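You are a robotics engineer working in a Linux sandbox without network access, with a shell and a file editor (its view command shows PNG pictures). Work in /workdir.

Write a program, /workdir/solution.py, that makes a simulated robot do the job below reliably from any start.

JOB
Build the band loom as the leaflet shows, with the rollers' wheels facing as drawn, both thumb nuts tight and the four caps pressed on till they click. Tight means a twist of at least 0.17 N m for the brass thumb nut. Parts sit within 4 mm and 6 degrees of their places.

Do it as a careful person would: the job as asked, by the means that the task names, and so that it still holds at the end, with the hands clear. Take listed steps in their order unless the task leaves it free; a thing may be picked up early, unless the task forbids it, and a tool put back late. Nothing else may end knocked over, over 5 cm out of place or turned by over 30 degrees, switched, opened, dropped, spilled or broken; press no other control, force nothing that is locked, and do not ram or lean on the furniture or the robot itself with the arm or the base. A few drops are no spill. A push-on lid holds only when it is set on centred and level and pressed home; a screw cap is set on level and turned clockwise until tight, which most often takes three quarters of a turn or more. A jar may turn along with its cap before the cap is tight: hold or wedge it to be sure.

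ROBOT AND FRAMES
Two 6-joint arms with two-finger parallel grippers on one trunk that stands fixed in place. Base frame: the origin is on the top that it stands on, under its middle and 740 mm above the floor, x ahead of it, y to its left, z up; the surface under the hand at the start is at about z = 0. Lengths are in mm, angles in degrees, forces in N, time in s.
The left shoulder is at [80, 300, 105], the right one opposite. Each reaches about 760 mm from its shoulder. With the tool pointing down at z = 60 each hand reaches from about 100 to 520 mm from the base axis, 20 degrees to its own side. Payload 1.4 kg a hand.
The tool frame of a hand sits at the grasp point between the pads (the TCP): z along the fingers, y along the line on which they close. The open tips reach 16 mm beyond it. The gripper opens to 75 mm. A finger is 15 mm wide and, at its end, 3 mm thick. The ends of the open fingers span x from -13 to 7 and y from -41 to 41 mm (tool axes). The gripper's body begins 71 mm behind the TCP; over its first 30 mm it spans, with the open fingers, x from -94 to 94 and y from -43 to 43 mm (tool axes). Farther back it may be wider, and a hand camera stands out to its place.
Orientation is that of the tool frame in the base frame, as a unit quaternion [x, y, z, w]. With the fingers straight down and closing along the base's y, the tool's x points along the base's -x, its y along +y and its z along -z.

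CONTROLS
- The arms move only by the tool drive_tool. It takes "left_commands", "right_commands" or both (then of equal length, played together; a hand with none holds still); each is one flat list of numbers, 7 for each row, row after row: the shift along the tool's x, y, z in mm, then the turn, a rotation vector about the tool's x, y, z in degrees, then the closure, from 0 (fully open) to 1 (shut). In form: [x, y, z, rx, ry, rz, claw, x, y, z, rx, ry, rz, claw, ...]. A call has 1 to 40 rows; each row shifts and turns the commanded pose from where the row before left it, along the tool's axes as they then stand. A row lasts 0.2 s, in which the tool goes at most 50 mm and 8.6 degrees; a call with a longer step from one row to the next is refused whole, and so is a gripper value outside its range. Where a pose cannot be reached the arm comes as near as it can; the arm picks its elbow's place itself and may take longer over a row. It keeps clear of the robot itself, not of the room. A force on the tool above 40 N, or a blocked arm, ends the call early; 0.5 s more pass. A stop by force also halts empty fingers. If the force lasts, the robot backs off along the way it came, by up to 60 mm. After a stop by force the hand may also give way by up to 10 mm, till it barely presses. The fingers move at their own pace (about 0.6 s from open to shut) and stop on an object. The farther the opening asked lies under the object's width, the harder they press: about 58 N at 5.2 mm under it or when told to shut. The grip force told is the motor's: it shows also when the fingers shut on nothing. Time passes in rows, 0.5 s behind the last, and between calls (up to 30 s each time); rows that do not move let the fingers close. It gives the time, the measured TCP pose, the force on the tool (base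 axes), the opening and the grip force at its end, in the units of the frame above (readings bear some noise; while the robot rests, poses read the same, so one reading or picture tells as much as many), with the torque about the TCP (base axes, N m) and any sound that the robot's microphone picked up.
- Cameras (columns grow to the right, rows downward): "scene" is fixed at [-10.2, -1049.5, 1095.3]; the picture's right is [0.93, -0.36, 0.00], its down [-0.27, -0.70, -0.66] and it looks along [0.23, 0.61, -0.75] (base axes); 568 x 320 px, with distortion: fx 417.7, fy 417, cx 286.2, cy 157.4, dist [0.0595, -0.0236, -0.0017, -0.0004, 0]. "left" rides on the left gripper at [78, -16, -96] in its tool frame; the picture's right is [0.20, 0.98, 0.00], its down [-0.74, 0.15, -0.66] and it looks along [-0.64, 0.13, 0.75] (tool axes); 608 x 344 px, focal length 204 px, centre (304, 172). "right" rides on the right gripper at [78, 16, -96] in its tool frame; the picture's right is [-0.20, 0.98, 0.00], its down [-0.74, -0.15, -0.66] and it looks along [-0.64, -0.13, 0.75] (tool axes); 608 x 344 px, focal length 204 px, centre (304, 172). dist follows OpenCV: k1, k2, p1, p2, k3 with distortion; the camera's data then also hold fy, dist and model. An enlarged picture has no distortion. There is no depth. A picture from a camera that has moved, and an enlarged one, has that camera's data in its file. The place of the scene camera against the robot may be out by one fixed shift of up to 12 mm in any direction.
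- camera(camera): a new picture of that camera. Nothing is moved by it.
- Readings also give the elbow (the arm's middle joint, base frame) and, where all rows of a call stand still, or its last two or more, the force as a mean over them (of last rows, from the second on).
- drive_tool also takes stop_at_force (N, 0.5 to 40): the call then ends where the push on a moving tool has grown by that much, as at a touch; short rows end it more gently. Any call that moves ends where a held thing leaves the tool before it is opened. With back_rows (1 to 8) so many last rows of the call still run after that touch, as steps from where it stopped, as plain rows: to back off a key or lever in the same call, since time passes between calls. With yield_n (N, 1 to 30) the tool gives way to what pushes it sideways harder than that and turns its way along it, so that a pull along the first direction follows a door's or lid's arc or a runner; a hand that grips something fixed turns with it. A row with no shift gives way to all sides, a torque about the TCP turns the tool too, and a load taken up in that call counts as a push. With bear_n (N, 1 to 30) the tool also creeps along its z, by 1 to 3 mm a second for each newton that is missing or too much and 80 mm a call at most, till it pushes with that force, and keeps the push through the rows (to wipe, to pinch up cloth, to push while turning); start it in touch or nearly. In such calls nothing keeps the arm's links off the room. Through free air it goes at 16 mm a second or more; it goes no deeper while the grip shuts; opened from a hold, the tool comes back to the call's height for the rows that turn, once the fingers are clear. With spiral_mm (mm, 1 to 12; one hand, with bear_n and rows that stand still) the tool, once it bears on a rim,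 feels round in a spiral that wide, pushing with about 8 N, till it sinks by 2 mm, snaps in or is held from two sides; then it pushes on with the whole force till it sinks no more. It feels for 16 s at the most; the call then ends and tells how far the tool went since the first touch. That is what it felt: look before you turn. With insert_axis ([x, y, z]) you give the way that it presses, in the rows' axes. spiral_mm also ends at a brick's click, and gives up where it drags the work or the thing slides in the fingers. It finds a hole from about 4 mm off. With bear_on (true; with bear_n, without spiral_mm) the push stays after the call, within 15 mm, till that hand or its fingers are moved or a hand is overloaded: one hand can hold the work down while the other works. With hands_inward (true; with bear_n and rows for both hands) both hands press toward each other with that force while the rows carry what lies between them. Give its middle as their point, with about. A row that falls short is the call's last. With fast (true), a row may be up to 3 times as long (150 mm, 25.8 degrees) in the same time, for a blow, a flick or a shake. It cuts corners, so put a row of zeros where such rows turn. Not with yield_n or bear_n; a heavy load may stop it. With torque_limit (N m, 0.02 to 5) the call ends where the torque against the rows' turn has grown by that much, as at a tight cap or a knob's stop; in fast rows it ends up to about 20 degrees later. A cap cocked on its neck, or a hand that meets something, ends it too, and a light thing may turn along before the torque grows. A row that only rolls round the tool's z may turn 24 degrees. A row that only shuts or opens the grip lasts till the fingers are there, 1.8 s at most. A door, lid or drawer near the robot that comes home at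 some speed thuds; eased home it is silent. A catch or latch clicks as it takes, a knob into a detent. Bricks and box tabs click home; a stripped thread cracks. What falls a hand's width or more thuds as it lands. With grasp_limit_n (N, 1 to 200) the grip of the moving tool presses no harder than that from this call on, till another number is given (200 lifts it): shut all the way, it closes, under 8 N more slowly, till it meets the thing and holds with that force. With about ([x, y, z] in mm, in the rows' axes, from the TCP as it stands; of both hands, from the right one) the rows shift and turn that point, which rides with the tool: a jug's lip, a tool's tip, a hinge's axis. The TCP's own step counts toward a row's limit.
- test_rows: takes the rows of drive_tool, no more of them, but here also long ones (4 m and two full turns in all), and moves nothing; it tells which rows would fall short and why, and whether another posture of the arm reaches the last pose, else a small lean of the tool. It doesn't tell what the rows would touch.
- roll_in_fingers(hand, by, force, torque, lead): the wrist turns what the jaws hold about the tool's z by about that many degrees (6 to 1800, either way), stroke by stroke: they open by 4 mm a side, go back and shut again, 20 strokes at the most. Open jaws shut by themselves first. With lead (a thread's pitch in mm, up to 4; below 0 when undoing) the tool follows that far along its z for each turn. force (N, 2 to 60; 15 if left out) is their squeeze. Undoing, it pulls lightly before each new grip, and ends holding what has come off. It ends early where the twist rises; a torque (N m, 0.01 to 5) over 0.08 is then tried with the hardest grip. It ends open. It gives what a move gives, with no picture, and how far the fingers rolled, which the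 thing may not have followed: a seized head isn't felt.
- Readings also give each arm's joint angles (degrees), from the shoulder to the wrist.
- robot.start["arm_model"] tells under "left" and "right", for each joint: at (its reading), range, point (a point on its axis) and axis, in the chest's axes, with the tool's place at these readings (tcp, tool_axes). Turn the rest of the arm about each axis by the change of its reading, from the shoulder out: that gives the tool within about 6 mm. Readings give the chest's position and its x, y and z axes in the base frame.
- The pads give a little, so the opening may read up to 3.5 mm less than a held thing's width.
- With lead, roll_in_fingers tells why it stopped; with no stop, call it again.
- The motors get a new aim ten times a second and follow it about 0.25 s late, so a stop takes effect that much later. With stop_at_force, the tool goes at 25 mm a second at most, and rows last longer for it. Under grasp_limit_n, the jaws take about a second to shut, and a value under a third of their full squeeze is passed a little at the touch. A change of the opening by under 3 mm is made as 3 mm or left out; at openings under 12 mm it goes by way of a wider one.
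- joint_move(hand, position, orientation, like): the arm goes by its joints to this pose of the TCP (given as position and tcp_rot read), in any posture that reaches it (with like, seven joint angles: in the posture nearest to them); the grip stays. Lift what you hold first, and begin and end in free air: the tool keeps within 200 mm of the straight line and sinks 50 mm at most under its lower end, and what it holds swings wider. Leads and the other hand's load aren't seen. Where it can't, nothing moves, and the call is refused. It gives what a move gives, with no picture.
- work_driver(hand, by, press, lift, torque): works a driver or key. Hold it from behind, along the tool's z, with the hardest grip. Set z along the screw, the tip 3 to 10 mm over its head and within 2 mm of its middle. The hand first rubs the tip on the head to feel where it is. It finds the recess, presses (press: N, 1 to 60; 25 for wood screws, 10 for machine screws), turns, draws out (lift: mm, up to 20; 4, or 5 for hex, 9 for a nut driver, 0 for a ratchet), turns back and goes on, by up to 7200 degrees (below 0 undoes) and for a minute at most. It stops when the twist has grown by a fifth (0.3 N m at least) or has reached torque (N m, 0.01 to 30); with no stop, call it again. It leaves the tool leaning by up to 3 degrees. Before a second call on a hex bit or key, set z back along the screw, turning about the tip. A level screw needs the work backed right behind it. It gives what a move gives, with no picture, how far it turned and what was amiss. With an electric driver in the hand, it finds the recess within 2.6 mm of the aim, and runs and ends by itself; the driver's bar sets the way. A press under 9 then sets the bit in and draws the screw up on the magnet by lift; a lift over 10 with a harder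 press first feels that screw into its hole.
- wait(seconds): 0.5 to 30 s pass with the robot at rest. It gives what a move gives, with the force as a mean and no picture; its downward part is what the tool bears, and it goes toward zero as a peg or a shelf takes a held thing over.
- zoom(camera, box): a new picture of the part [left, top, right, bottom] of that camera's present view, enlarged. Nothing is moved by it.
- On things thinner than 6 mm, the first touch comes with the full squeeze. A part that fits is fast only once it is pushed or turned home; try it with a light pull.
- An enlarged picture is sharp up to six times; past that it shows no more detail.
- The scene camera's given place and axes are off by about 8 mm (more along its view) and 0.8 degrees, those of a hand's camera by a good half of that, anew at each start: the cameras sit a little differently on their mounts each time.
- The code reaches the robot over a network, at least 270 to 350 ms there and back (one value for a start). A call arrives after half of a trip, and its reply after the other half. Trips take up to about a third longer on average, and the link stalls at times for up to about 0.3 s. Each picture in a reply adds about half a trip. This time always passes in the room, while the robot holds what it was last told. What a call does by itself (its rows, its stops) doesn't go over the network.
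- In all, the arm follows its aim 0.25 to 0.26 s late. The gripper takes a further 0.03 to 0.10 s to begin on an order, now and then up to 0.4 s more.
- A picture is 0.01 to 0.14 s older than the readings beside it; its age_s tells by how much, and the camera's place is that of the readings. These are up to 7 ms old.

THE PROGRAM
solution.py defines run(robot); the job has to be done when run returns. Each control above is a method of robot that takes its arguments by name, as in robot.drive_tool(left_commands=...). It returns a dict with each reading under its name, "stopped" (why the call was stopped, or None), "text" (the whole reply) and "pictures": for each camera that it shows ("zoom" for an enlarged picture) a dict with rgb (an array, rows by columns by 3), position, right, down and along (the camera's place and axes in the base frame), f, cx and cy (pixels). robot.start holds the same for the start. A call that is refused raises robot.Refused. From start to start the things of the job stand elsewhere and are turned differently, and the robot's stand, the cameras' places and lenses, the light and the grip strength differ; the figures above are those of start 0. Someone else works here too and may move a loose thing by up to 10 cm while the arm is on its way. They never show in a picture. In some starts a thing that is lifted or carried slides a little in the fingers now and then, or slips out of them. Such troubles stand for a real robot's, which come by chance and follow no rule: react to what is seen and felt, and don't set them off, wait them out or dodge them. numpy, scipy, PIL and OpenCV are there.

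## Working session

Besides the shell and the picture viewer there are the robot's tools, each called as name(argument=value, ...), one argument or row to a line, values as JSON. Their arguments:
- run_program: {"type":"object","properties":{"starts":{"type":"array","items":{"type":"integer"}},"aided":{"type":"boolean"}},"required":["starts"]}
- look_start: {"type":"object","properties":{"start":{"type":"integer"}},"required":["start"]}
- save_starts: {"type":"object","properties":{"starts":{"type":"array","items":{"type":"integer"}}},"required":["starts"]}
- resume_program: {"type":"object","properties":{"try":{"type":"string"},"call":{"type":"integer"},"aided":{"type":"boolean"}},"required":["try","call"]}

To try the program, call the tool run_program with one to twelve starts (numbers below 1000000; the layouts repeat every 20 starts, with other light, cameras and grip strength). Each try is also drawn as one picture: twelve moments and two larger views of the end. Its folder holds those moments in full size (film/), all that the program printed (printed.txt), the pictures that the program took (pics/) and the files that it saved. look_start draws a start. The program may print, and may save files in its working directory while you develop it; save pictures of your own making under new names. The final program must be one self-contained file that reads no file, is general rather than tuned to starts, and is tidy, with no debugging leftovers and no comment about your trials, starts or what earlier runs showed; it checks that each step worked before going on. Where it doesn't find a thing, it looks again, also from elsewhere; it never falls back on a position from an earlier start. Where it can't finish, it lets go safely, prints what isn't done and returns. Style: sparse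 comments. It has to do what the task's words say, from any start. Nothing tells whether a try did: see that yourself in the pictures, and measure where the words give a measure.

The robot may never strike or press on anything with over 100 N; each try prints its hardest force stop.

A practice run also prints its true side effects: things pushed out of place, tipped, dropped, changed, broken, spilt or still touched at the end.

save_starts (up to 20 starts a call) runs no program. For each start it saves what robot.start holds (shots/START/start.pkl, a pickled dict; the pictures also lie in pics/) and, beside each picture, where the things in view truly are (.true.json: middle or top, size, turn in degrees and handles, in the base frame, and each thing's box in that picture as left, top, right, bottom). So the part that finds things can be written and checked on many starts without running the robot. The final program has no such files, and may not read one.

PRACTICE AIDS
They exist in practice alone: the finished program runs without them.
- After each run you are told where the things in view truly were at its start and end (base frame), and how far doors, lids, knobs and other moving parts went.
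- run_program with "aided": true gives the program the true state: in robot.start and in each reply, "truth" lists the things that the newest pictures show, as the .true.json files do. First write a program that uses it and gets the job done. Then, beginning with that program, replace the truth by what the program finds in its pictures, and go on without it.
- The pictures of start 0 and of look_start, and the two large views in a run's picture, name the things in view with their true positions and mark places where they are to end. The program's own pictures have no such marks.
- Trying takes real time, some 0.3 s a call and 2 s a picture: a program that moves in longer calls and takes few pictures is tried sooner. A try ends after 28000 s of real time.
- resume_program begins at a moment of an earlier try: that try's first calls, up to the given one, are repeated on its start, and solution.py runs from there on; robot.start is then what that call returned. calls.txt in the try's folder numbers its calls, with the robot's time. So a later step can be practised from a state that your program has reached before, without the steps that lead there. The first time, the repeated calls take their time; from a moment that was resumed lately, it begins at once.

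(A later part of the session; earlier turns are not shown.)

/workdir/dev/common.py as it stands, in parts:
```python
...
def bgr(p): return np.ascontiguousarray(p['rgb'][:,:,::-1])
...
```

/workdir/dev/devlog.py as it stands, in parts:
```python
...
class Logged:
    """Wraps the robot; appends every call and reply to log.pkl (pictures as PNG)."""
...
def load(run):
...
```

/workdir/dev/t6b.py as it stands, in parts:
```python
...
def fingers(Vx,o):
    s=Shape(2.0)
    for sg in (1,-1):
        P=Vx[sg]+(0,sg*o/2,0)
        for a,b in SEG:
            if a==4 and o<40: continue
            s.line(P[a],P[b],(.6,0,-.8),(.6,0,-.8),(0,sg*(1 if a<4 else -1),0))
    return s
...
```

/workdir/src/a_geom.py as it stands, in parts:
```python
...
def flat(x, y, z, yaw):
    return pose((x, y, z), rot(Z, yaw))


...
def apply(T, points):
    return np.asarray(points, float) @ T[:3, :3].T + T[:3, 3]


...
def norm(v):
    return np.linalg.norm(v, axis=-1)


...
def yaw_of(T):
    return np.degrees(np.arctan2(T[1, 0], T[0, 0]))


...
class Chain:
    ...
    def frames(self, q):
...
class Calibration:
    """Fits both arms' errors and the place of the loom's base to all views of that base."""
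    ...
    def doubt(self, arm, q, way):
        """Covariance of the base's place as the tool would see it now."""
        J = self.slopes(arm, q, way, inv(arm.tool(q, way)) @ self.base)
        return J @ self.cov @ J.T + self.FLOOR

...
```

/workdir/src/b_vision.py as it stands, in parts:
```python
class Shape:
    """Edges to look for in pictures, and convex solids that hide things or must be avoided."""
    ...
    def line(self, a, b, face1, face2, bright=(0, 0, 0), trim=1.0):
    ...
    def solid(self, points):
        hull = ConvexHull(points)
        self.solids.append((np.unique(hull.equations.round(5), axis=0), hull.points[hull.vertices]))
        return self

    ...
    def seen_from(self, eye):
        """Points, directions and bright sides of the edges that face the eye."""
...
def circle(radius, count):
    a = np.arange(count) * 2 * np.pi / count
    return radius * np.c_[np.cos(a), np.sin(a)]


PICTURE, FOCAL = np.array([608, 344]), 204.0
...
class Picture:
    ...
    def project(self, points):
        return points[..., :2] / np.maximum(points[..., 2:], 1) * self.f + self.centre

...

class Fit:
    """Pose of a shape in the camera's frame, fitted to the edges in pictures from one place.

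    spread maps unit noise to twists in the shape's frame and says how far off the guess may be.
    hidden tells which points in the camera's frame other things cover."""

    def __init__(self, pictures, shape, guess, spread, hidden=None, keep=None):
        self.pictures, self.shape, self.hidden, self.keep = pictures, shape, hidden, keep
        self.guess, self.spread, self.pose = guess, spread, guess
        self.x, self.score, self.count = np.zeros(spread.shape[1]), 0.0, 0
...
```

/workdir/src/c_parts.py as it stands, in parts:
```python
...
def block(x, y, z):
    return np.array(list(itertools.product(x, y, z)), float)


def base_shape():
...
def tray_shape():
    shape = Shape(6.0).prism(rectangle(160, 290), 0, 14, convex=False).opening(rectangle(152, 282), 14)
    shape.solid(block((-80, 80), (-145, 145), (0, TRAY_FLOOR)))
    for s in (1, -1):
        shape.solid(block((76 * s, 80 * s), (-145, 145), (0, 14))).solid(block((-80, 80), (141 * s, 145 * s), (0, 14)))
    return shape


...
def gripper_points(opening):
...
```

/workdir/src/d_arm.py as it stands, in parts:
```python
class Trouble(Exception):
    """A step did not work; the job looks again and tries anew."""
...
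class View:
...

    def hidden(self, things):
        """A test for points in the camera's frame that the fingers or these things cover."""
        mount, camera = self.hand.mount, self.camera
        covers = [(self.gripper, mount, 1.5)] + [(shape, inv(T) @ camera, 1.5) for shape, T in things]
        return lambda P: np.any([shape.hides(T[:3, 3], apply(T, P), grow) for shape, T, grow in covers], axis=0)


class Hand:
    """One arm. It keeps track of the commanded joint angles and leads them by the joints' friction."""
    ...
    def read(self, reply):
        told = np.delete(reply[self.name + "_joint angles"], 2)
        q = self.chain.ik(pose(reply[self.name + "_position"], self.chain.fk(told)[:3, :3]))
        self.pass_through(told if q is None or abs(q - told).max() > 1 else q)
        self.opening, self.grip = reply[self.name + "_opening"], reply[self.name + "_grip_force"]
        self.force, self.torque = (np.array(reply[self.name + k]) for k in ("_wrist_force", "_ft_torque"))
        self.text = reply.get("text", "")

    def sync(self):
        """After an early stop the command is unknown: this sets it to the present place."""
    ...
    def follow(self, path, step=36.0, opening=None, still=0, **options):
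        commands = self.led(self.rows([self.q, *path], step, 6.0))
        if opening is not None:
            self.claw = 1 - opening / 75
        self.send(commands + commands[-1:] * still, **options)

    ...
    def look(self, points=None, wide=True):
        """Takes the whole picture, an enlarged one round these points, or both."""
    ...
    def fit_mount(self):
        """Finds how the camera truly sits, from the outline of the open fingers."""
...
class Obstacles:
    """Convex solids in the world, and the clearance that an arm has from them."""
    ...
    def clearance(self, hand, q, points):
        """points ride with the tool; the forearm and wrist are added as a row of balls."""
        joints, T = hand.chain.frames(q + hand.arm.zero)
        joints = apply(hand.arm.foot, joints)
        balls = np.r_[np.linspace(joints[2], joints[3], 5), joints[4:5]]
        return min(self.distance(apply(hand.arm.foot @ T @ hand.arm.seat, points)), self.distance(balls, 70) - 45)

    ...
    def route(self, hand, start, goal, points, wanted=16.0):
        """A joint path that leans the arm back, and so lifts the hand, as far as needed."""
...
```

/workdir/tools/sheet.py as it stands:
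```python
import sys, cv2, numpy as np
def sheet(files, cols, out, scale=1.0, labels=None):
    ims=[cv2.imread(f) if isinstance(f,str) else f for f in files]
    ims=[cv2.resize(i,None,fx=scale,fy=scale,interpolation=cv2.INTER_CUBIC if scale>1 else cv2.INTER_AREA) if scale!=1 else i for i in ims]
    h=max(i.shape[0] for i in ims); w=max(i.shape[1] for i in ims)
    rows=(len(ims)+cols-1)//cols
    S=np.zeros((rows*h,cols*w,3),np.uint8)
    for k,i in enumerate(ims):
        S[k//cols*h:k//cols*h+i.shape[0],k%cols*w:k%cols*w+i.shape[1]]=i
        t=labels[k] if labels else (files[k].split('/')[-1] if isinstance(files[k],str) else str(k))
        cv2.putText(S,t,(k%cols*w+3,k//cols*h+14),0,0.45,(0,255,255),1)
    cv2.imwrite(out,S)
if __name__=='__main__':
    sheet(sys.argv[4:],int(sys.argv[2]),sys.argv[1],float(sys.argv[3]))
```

```bash
cd /workdir && python3 - <<'EOF'
s=open('src/b_vision.py').read()
s=s.replace('''class Fit:
''','''    @functools.lru_cache(4)
    def edge_maps(self, slack):
        """For eight directions, how near each pixel lies to an edge across that direction."""
        image = cv2.GaussianBlur(self.rgb, (0, 0), 0.8)
        level = cv2.GaussianBlur(image.mean(2), (0, 0), 2.5) + 40
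        gx, gy = (cv2.Sobel(image, cv2.CV_32F, *d, scale=1 / 8) for d in ((1, 0), (0, 1)))
        sizes, maps = [], []
        directions = circle(1, 16)[:8].astype("f")
        for c, s in directions:
            slope = c * gx + s * gy
            light = slope.mean(2, keepdims=True)
            sizes.append(np.sqrt(light[..., 0] ** 2 + 2 * ((slope - light) ** 2).sum(2)) / level)
        for k, (c, s) in enumerate(directions):
            beside = [cv2.warpAffine(sizes[k], np.array([[1, 0, d * c], [0, 1, d * s]]), self.size) for d in (1, -1)]
            ridge = (sizes[k] >= np.maximum(*beside)) & (sizes[k] > 2.2 * sizes[k - 4])
            strength = (ridge * np.clip((sizes[k] - 0.01) / (sizes[k] + 0.015), 0, 1)).astype("f")
            near = cv2.dilate(strength, cv2.getStructuringElement(cv2.MORPH_ELLIPSE, (2 * slack + 1,) * 2))
            near = cv2.GaussianBlur(near, (0, 0), 0.6 * slack)
            maps.append(near - 0.6 * cv2.blur(near, (12 * slack + 1,) * 2))
        return np.array(maps)

    def sweep(self, camera, shape, rest, places, yaws, slack, hidden):
        """Scores a shape that rests so, at these places and turns; gives (score, pose) for each place."""
        maps, back, found = self.edge_maps(slack), inv(camera), []
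        tiles = np.unique(places[:, :2] // 90, axis=0, return_inverse=True)[1].ravel()
        for tile in range(tiles.max() + 1):
            here = places[tiles == tile]
            middle, scores = here.mean(0), []
            for yaw in yaws:
                T = back @ flat(*middle, yaw) @ rest
                edges = shape.seen_from(inv(T)[:3, 3])
                edges = edges[::1 + len(edges) // 110]
                P = apply(T, edges[:, 0])
                tangent = self.project(P + 0.1 * edges[:, 1] @ T[:3, :3].T) - self.project(P)
                turn = np.rint(np.arctan2(tangent[:, 1], tangent[:, 0]) * 8 / np.pi + 4).astype(int) % 8
                weight = norm(tangent) / norm(tangent).sum()
                u, v = np.rint(self.project(P + ((here - middle) @ camera[:3, :3])[:, None])).astype(int).T
                u, v = np.clip(u, 0, self.size[0] - 1), np.clip(v, 0, self.size[1] - 1)
                scores.append(weight @ np.where(hidden[v, u], 0.08, maps[turn[:, None], v, u]))
            found += zip(np.max(scores, 0), here, np.asarray(yaws)[np.argmax(scores, 0)])
        return found


def peaks(found, apart, count):
    """The best of (score, place, ...) that lie apart from each other."""
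    best = []
    for item in sorted(found, key=lambda item: -item[0]):
        if all(norm(item[1] - other[1]) > apart for other in best):
            best.append(item)
            if len(best) == count:
                break
    return best


def grid(x, y, step, z=0.0):
    return block(np.arange(x[0], x[1] + 0.1, step), np.arange(y[0], y[1] + 0.1, step), (z,))


class Fit:
''').replace("\n\n\n    @functools.lru_cache(4)","\n\n    @functools.lru_cache(4)").replace("gives (score, pose) for each place","gives (score, place, yaw)")
open('src/b_vision.py','w').write(s)
s=open('src/d_arm.py').read()
s=s.replace('''    def hidden(self, things):''','''    def blind(self, picture):
        """The pixels that the gripper covers, and the picture's rim."""
        mask = np.ones(picture.size[::-1], np.uint8)
        mask[2:-2, 2:-2] = 0
        for _, corners in self.gripper.solids:
            P = apply(inv(self.hand.mount), corners)
            cv2.fillConvexPoly(mask, cv2.convexHull(picture.project(P[P[:, 2] > 5]).astype(np.int32)), 1)
        return cv2.dilate(mask, np.ones((1 + 2 * int(picture.f / 90),) * 2)) > 0

    def hidden(self, things=()):''')
open('src/d_arm.py','w').write(s)
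EOF
cat > src/f_shop.py <<'EOF'
BASE, TRAY = base_shape(), tray_shape()
MAST = Shape().solid(block((-40, 60), (-45, 45), (0, 900)))
TABLE = grid((90, 610), (-660, 290), 25, 10)


def wall_shape(x, y):
    """A leaflet that leans back from this line."""
    return Shape().solid([(x + 0.3 * z + back, side, z) for back in (0, 300) for side in y for z in (0, 500)])


class Workshop:
    """The two arms and what is known of the table."""

    def __init__(self, robot):
        self.hands = self.left, self.right = Hand(robot, "left"), Hand(robot, "right")
        self.random = np.random.default_rng(1)
        self.calibration, self.surveyed = None, False
        self.outlooks = {hand: self.sample_outlooks(hand) for hand in self.hands}

    @property
    def base(self):
        return self.calibration.base

    def sample_outlooks(self, hand):
        """High places for the hand to look from, with the camera's pose at each."""
        found = []
        for q in self.random.uniform((-65, -25, 40, 25, 45, -105), (70, 50, 140, 85, 135, 105), (9000, 6)):
            T = hand.chain.fk(q)
            if 170 < T[2, 3] < 270 and 130 < T[0, 3] < 450 and T[2, 2] < -0.68 and (T @ hand.mount)[2, 2] < -0.6:
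                found.append((q, T))
        return found

    def fixtures(self):
        things = [(MAST, np.eye(4))]
        if not self.surveyed:
            things += [(wall_shape(420, (-900, 900)), np.eye(4)),
                       (Shape().solid(block((100, 700), (-900, 900), (0, 125))), np.eye(4)),
                       (Shape().solid(block((100, 700), (330, 900), (0, 170))), np.eye(4))]
        return things

    def obstacles(self, hand):
        other = self.hands[hand is self.left]
        joints = apply(other.arm.foot, other.chain.frames(other.q)[0])
        arm, cube = Shape(), block(*[(-50, 50)] * 3)
        for a, b in zip(joints[:4], joints[1:5]):
            arm.solid(np.r_[a + cube, b + cube])
        arm.solid(apply(other.tool, gripper_points(75)))
        return Obstacles([*self.fixtures(), (arm, np.eye(4))])

    def travel(self, hand, q, opening=None):
        points = gripper_points(round(max(hand.opening, opening or 0)))
        if not hand.synced:
            hand.sync()
        hand.follow(self.obstacles(hand).route(hand, hand.q, q, points)[1:], opening=opening)

    def park(self, hand):
        q = np.array([40, -15, 95, 75, 90, 0.0])
        if abs(hand.q - q).max() > 3:
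            self.travel(hand, q)

    def seen(self, camera, points, reach):
        """Which points a camera at this pose sees steeply from above, clear of the fingers."""
        P = apply(inv(camera), points)
        u, v = (P[:, :2] / np.maximum(P[:, 2:], 1) * FOCAL).T
        free = (abs(u) < 285) & (abs(v) < 155) & ((v < -45) | (abs(u) > 175 + 0.5 * v))
        return free & (norm(P) < reach) & (camera[2, 3] - points[:, 2] > 0.6 * norm(P))

    def go_look(self, hand, merit, count=1):
        """Goes to the outlook of the highest merit that can be reached."""
        obstacles, cameras = self.obstacles(hand), [hand.arm.foot @ T @ hand.mount for _, T in self.outlooks[hand]]
        ranks = [merit(q, camera) - 0.0005 * abs(q - hand.q).max() for (q, _), camera in zip(self.outlooks[hand], cameras)]
        for k in np.argsort(ranks)[::-1]:
            q = self.outlooks[hand][k][0]
            if ranks[k] <= 0:
                break
            if obstacles.clearance(hand, q, gripper_points(75)) > 20:
                try:
                    self.travel(hand, q, 75)
                except Trouble:
                    continue
                del self.outlooks[hand][k]
                return True
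        return False

    def find_base(self, hand):
        """Looks from one place after another till the base is found."""
        area, places = grid((200, 440), (-330, 120), 30, DECK), grid((170, 490), (-330, 100), 8)
        for _ in range(6):
            self.go_look(hand, lambda q, camera: self.seen(camera, area, 430).mean())
            view = hand.look()
            picture, camera = view.pictures[0], view.camera
            found = picture.sweep(camera, BASE, np.eye(4), places, np.arange(0, 360, 4), 4, view.blind(picture))
            fits = [Fit(view.pictures, BASE, inv(camera) @ flat(*place, yaw + turn), np.diag([9, 9, 9, 3, 3, 3.0]),
                        view.hidden()) for _, place, yaw in peaks(found, 14, 5) for turn in (0, 180)]
            best = max(fits, key=lambda fit: fit.score * (fit.count > 200))
            best = Fit(view.pictures, BASE, best.pose, np.diag([4, 4, 4, 1, 1, 1.0]), view.hidden())
            log("base", hand.name, round(best.score, 2), best.count, [round(f.score, 2) for f in fits])
            if best.score > 0.75 and best.count > 200:
                T = camera @ best.pose
                self.calibration = Calibration([h.arm for h in self.hands], flat(*T[:2, 3], 0, yaw_of(T)))
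                self.calibration.add(hand.arm, view.q, view.way, hand.mount @ best.pose, best.cov)
                return
        raise Trouble("the loom's base was not found")

    def sight_base(self, view, covers=(), least=60):
        """Fits the base in a view, adds that to the calibration and gives the base's place as seen."""
        hand = view.hand
        spread = np.linalg.cholesky(self.calibration.doubt(hand.arm, view.q, view.way) + np.diag([1, 1, 1, .1, .1, .1]))
        guess = inv(view.camera) @ self.base
        fit = Fit(view.pictures, BASE, guess, 1.3 * spread, view.hidden(covers))
        log("sight", hand.name, round(fit.score, 2), fit.count, np.round(gap(guess, fit.pose), 1))
        if fit.score < 0.7 or fit.count < least:
            return None
        if fit.count > 140:
            self.calibration.add(hand.arm, view.q, view.way, hand.mount @ fit.pose, fit.cov)
        return view.camera @ fit.pose

    def calibrate(self, hand):
        """Looks at the base from where its seen place is least certain, till it is certain."""
        outline = apply(self.base, grid((-170, 170), (-60, 60), 30, DECK))
        views = []

        def merit(q, camera):
            share = self.seen(camera, outline, 380).mean()
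            return share and share > 0.5 and share * np.trace(self.calibration.doubt(hand.arm, q, 0)[:3, :3]) ** 0.5

        while len(views) < 10 and sum(v[0] is hand.arm for v in self.calibration.views) < 5:
            if not self.go_look(hand, merit):
                break
            views.append(hand.look())
            self.sight_base(views[-1])
        return views

    def survey(self, hand, cells, limit=6):
        """Looks till these cells of the table have been seen."""
        views = []
        while len(cells) and len(views) < limit:
            if not self.go_look(hand, lambda q, camera: self.seen(camera, cells, 440).sum() / 100):
                break
            views.append(hand.look())
            cells = cells[~self.seen(views[-1].camera, cells, 460)]
        return views, cells
EOF
cat > dev/rt.py <<'EOF'
# runtime helpers for dev solutions
import sys,os,glob,pickle,time; sys.path.insert(0,'/workdir/dev')
import devlog
def source(names=None):
    return '\n\n'.join(open(f).read() for f in sorted(glob.glob('/workdir/src/*.py')) if names is None or os.path.basename(f)[0] in names)
_log=[None]
def log(*a):
    if _log[0] is None: _log[0]=open('log.txt','w')
    print(*a,file=_log[0],flush=True)
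EOF
cat > solution.py <<'EOF'
exec(open('/workdir/dev/rt.py').read()); exec(source('abcdf'))
np.set_printoptions(precision=2,suppress=True,linewidth=170)
def run(robot):
    robot=devlog.Logged(robot); t0=time.process_time()
    w=Workshop(robot); V=[]
    for h in w.hands: h.sync(); w.park(h); log('mount',h.fit_mount())
    for h in (w.right,w.left):
        if w.calibration is None: w.find_base(h)
        vs=w.calibrate(h); cells=TABLE[(TABLE[:,1]+40)*h.side>-30]
        for v in vs: cells=cells[~w.seen(v.camera,cells,440)]
        v2,cells=w.survey(h,cells); V+=vs+v2; log('survey',len(v2),len(cells))
        if h is w.right:
            w.travel(h,np.array([25,-20,95,50,90,0.])); v=h.look(); robot.zoom(camera='right',box=[130,0,478,197]); V.append(v)
        w.park(h)
    out=[dict(hand=v.hand.name,cam=v.camera,rgb=v.pictures[0].rgb.astype('u1'),mount=v.hand.mount) for v in V]
    pickle.dump(dict(views=out,base=w.base,truth=robot.start.get('truth')),open('views.pkl','wb'))
    print(w.base[:2,3],round(yaw_of(w.base),1),len(V),'cpu',round(time.process_time()-t0),'t',robot.wait(seconds=.5)['time'])
EOF
python3 -c "
exec(open('/workdir/dev/rt.py').read()); exec(source('abcdf'))
class R: start=pickle.load(open('/workdir/shots/1/start.pkl','rb'))
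t=time.time(); w=Workshop(R); print(time.time()-t,[len(v) for v in w.outlooks.values()])
h=w.right; t=time.time(); print(w.obstacles(h).route(h,h.q,np.array([40,-15,95,75,90,0.]),gripper_points(75)),time.time()-t, h.chain.fk(np.array([40,-15,95,75,90,0.])), h.chain.sign, w.left.chain.sign)
"
```

```text
1.2363159656524658 [224, 206]
[array([ 0.41188615, 25.4658929 , 73.58626688, 82.04779871, 89.79977182,
        0.91188404]), array([ 40., -15.,  95.,  75.,  90.,   0.])] 0.008729934692382812 [[  -0.69427204   -0.64278761    0.32374437  246.72754993]
 [  -0.58256342    0.76604444    0.27165378 -143.06525183]
 [  -0.42261826    0.           -0.90630779  225.39396603]
 [   0.            0.            0.            1.        ]] 1.0 -1.0
```

```bash
cd /workdir && sed -i 's/q = np.array(\[40, -15, 95, 75, 90, 0.0\])/q = np.array([-45, -18, 98, 72, 90, 0.0])/; s/(9000, 6))/(16000, 6))/' src/f_shop.py
```

```text
(no output)
```

run_program(
  starts=[0,8],
  aided=true,
)

```text
start 0: the program ran to its end; ended at 119 s after 54 calls; force stops 0; side effects: none; picture: runs/010_start0/film.png
truly, at the start (base frame, mm): notched loom post middle [272.0, 159.0, 54.0], turned -94.0 degrees; notched loom post middle [337.0, 155.0, 54.0], turned -94.0 degrees; notched loom post middle [267.0, 77.0, 54.0], turned -94.0 degrees; notched loom post middle [332.0, 73.0, 54.0], turned -94.0 degrees; green cloth roller middle [326.0, -438.0, 30.0], turned -90.0 degrees; red warp roller middle [326.0, -510.0, 30.0], turned -90.0 degrees; white warp comb middle [441.0, 59.0, 47.0], turned -94.0 degrees; orange card pack middle [436.0, 144.0, 37.0], turned -94.0 degrees; brown clamp bar middle [267.0, -613.0, 6.0], turned 95.0 degrees; black post cap middle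 [457.0, -64.0, 10.0], turned 93.0 degrees; black post cap middle [202.0, -182.0, 10.0], turned -66.0 degrees; black post cap middle [468.0, -285.0, 10.0], turned 172.0 degrees; black post cap middle [451.0, -616.0, 10.0], turned -23.0 degrees; brass thumb nut middle [484.0, -528.0, 15.0], turned 149.0 degrees; brass thumb nut middle [551.0, -555.0, 7.0], turned -97.0 degrees; wooden top ring middle [442.0, 330.0, 22.0], turned -90.0 degrees
truly, at the end (base frame, mm): notched loom post middle [272.0, 159.0, 54.0], turned -94.0 degrees; notched loom post middle [337.0, 155.0, 54.0], turned -94.0 degrees; notched loom post middle [267.0, 77.0, 54.0], turned -94.0 degrees; notched loom post middle [332.0, 73.0, 54.0], turned -94.0 degrees; green cloth roller middle [326.0, -438.0, 30.0], turned -90.0 degrees; red warp roller middle [326.0, -510.0, 30.0], turned -90.0 degrees; white warp comb middle [441.0, 59.0, 47.0], turned -94.0 degrees; orange card pack middle [436.0, 144.0, 37.0], turned -94.0 degrees; brown clamp bar middle [267.0, -613.0, 6.0], turned 95.0 degrees; black post cap middle [457.0, -64.0, 10.0], turned 93.0 degrees; black post cap middle [202.0, -182.0, 10.0], turned -66.0 degrees; black post cap middle [468.0, -285.0, 10.0], turned 172.0 degrees; black post cap middle [451.0, -616.0, 10.0], turned -23.0 degrees; brass thumb nut middle [484.0, -528.0, 15.0], turned 149.0 degrees; brass thumb nut middle [551.0, -555.0, 7.0], turned -97.0 degrees; brass dome nut middle [274.0, 385.0, 17.0], turned 90.0 degrees
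[ 355.45 -180.24] -89.1 20 cpu 9 t 118.9

start 8: the program ran to its end; ended at 122 s after 57 calls; force stops 0; side effects: none; picture: runs/010_start8/film.png
truly, at the start (base frame, mm): notched loom post middle [153.0, 157.0, 54.0], turned -89.0 degrees; notched loom post middle [218.0, 158.0, 54.0], turned -89.0 degrees; notched loom post middle [154.0, 75.0, 54.0], turned -89.0 degrees; notched loom post middle [219.0, 76.0, 54.0], turned -89.0 degrees; green cloth roller middle [225.0, -437.0, 30.0], turned -92.0 degrees; red warp roller middle [222.0, -509.0, 30.0], turned -92.0 degrees; white warp comb middle [329.0, 70.0, 47.0], turned -89.0 degrees; brown clamp bar middle [361.0, -443.0, 14.0], turned -92.0 degrees; black post cap middle [363.0, -62.0, 10.0], turned 139.0 degrees; black post cap middle [341.0, -122.0, 10.0], turned -172.0 degrees; black post cap middle [343.0, -230.0, 10.0], turned 100.0 degrees; black post cap middle [373.0, -174.0, 10.0], turned 139.0 degrees; brass thumb nut middle [392.0, -266.0, 7.0], turned 25.0 degrees; brass thumb nut middle [343.0, -614.0, 7.0], turned 33.0 degrees; wooden top ring middle [342.0, 330.0, 22.0], turned -90.0 degrees; loom leaflet middle [545.0, -323.0, 133.0], turned -91.0 degrees
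truly, at the end (base frame, mm): notched loom post middle [153.0, 157.0, 54.0], turned -89.0 degrees; notched loom post middle [218.0, 158.0, 54.0], turned -89.0 degrees; notched loom post middle [154.0, 75.0, 54.0], turned -89.0 degrees; notched loom post middle [219.0, 76.0, 54.0], turned -89.0 degrees; green cloth roller middle [225.0, -437.0, 30.0], turned -92.0 degrees; red warp roller middle [222.0, -509.0, 30.0], turned -92.0 degrees; white warp comb middle [329.0, 70.0, 47.0], turned -89.0 degrees; orange card pack middle [318.0, 154.0, 37.0], turned -89.0 degrees; brown clamp bar middle [361.0, -443.0, 14.0], turned -92.0 degrees; black post cap middle [363.0, -62.0, 10.0], turned 139.0 degrees; black post cap middle [341.0, -122.0, 10.0], turned -172.0 degrees; black post cap middle [343.0, -230.0, 10.0], turned 100.0 degrees; black post cap middle [373.0, -174.0, 10.0], turned 139.0 degrees; brass thumb nut middle [392.0, -266.0, 7.0], turned 25.0 degrees; brass thumb nut middle [343.0, -614.0, 7.0], turned 33.0 degrees; candle stand base middle [257.0, 530.0, 62.0], turned -90.0 degrees
[ 237.07 -191.62] -89.9 20 cpu 15 t 121.5
```

```bash
cd /workdir && cat runs/010_start0/log.txt runs/010_start8/log.txt | tr '\n' ';' | cut -c1-1800; python3 - <<'EOF'
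exec(open('/workdir/dev/common.py').read())
d=pickle.load(open('runs/010_start0/views.pkl','rb'))
sheet([bgr(v) for v in d['views']],5,'view/a.png',0.6)
EOF
```

```text
mount True;mount True;base right 0.98 643 [0.98, 0.77, 0.98, 0.77, 0.47, 0.43, 0.39, 0.39, 0.98, 0.77];sight right 0.97 437 [5.  0.2];sight right 0.94 422 [5.6 1.1];sight right 0.98 497 [2.  0.5];sight right 0.97 307 [0.5 0.2];survey 6 35;sight left 0.98 519 [38.   3.9];sight left 0.94 423 [4.1 0.8];sight left 0.91 479 [0.9 0.1];survey 6 2;mount True;mount True;base right 0.46 511 [0.41, 0.4, 0.39, 0.33, 0.42, 0.47, 0.45, 0.45, 0.45, 0.38];base right 0.9 437 [0.9, 0.68, 0.9, 0.66, 0.42, 0.39, 0.42, 0.36, 0.35, 0.38];sight right 0.94 460 [13.8  0.8];sight right 0.96 593 [1.2 0.2];sight right 0.97 548 [0.8 0.3];sight right 0.88 466 [0.8 0.1];survey 6 7;sight left 0.95 596 [2.3 2.5];sight left 0.88 521 [3.3 0.5];sight left 0.85 572 [0.5 0.1];survey 6 1;
```

View /workdir/view/a.png

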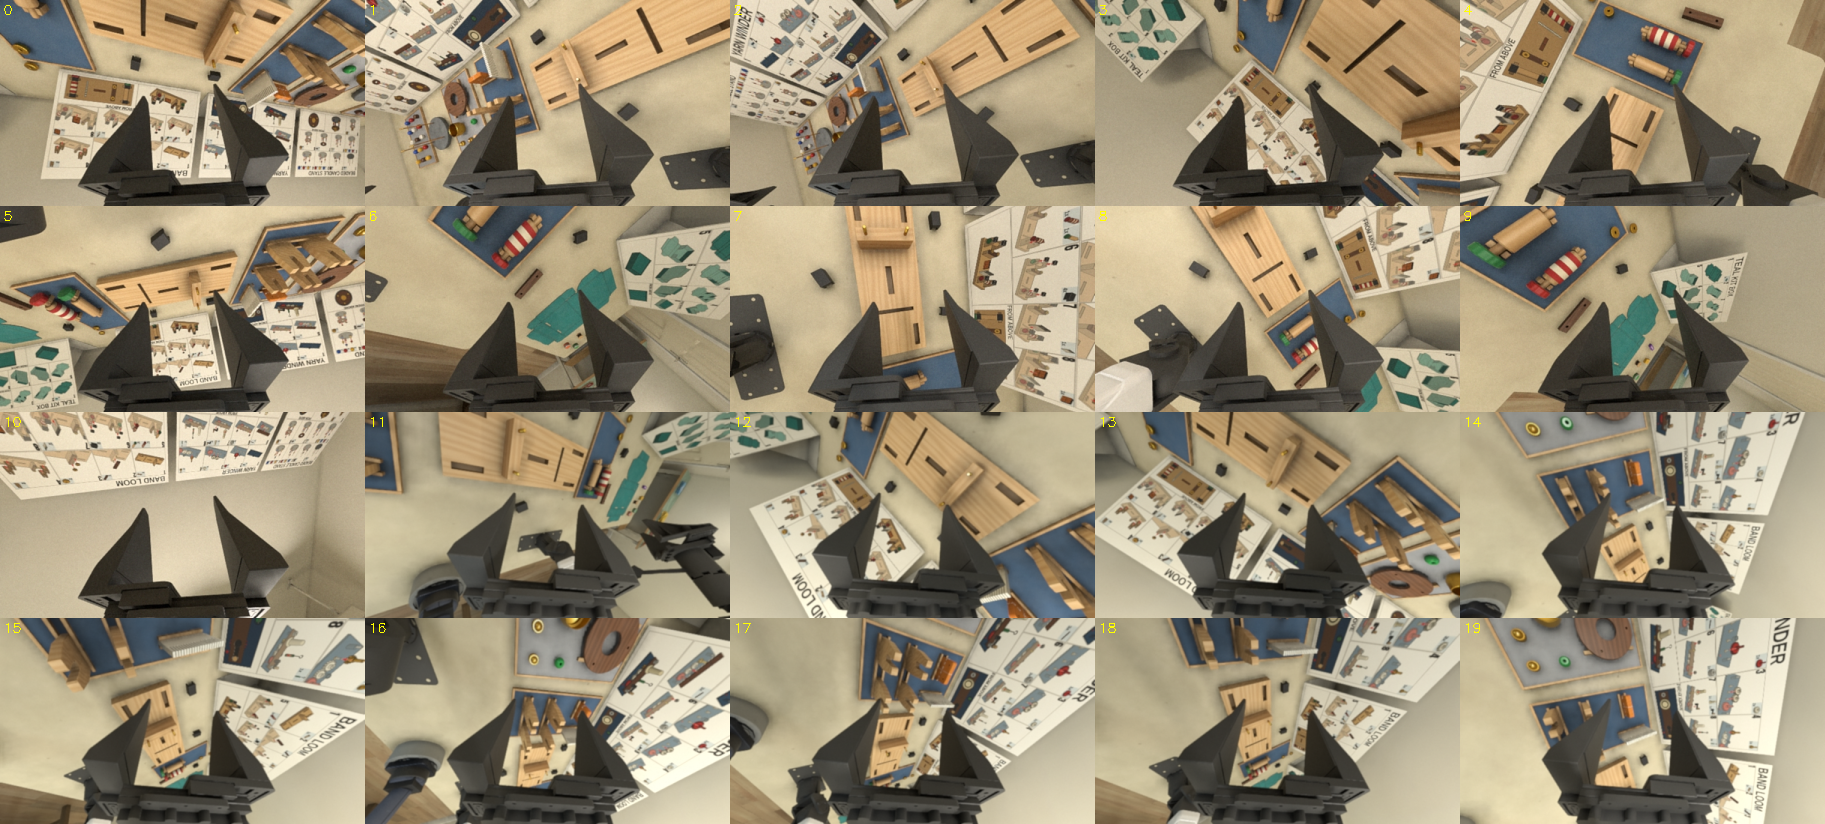

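```bash
cd /workdir && python3 - <<'EOF'
s=open('solution.py').read()
s=s.replace("w.travel(h,np.array([25,-20,95,50,90,0.])); v=h.look(); robot.zoom(camera='right',box=[130,0,478,197]); V.append(v)",
"pts=apply(w.base,block((-40,190),(170,250),(20,130))); w.go_look(h,lambda q,c: w.seen(c,pts*(1,1,0.3),520).mean()*(c[0,2]>0.4)); v=h.look(pts); cv2.imwrite('leaflet.png',v.pictures[0].rgb.astype('u1')[::-1,::-1,::-1])")
open('solution.py','w').write(s)
EOF
```

```text
(no output)
```

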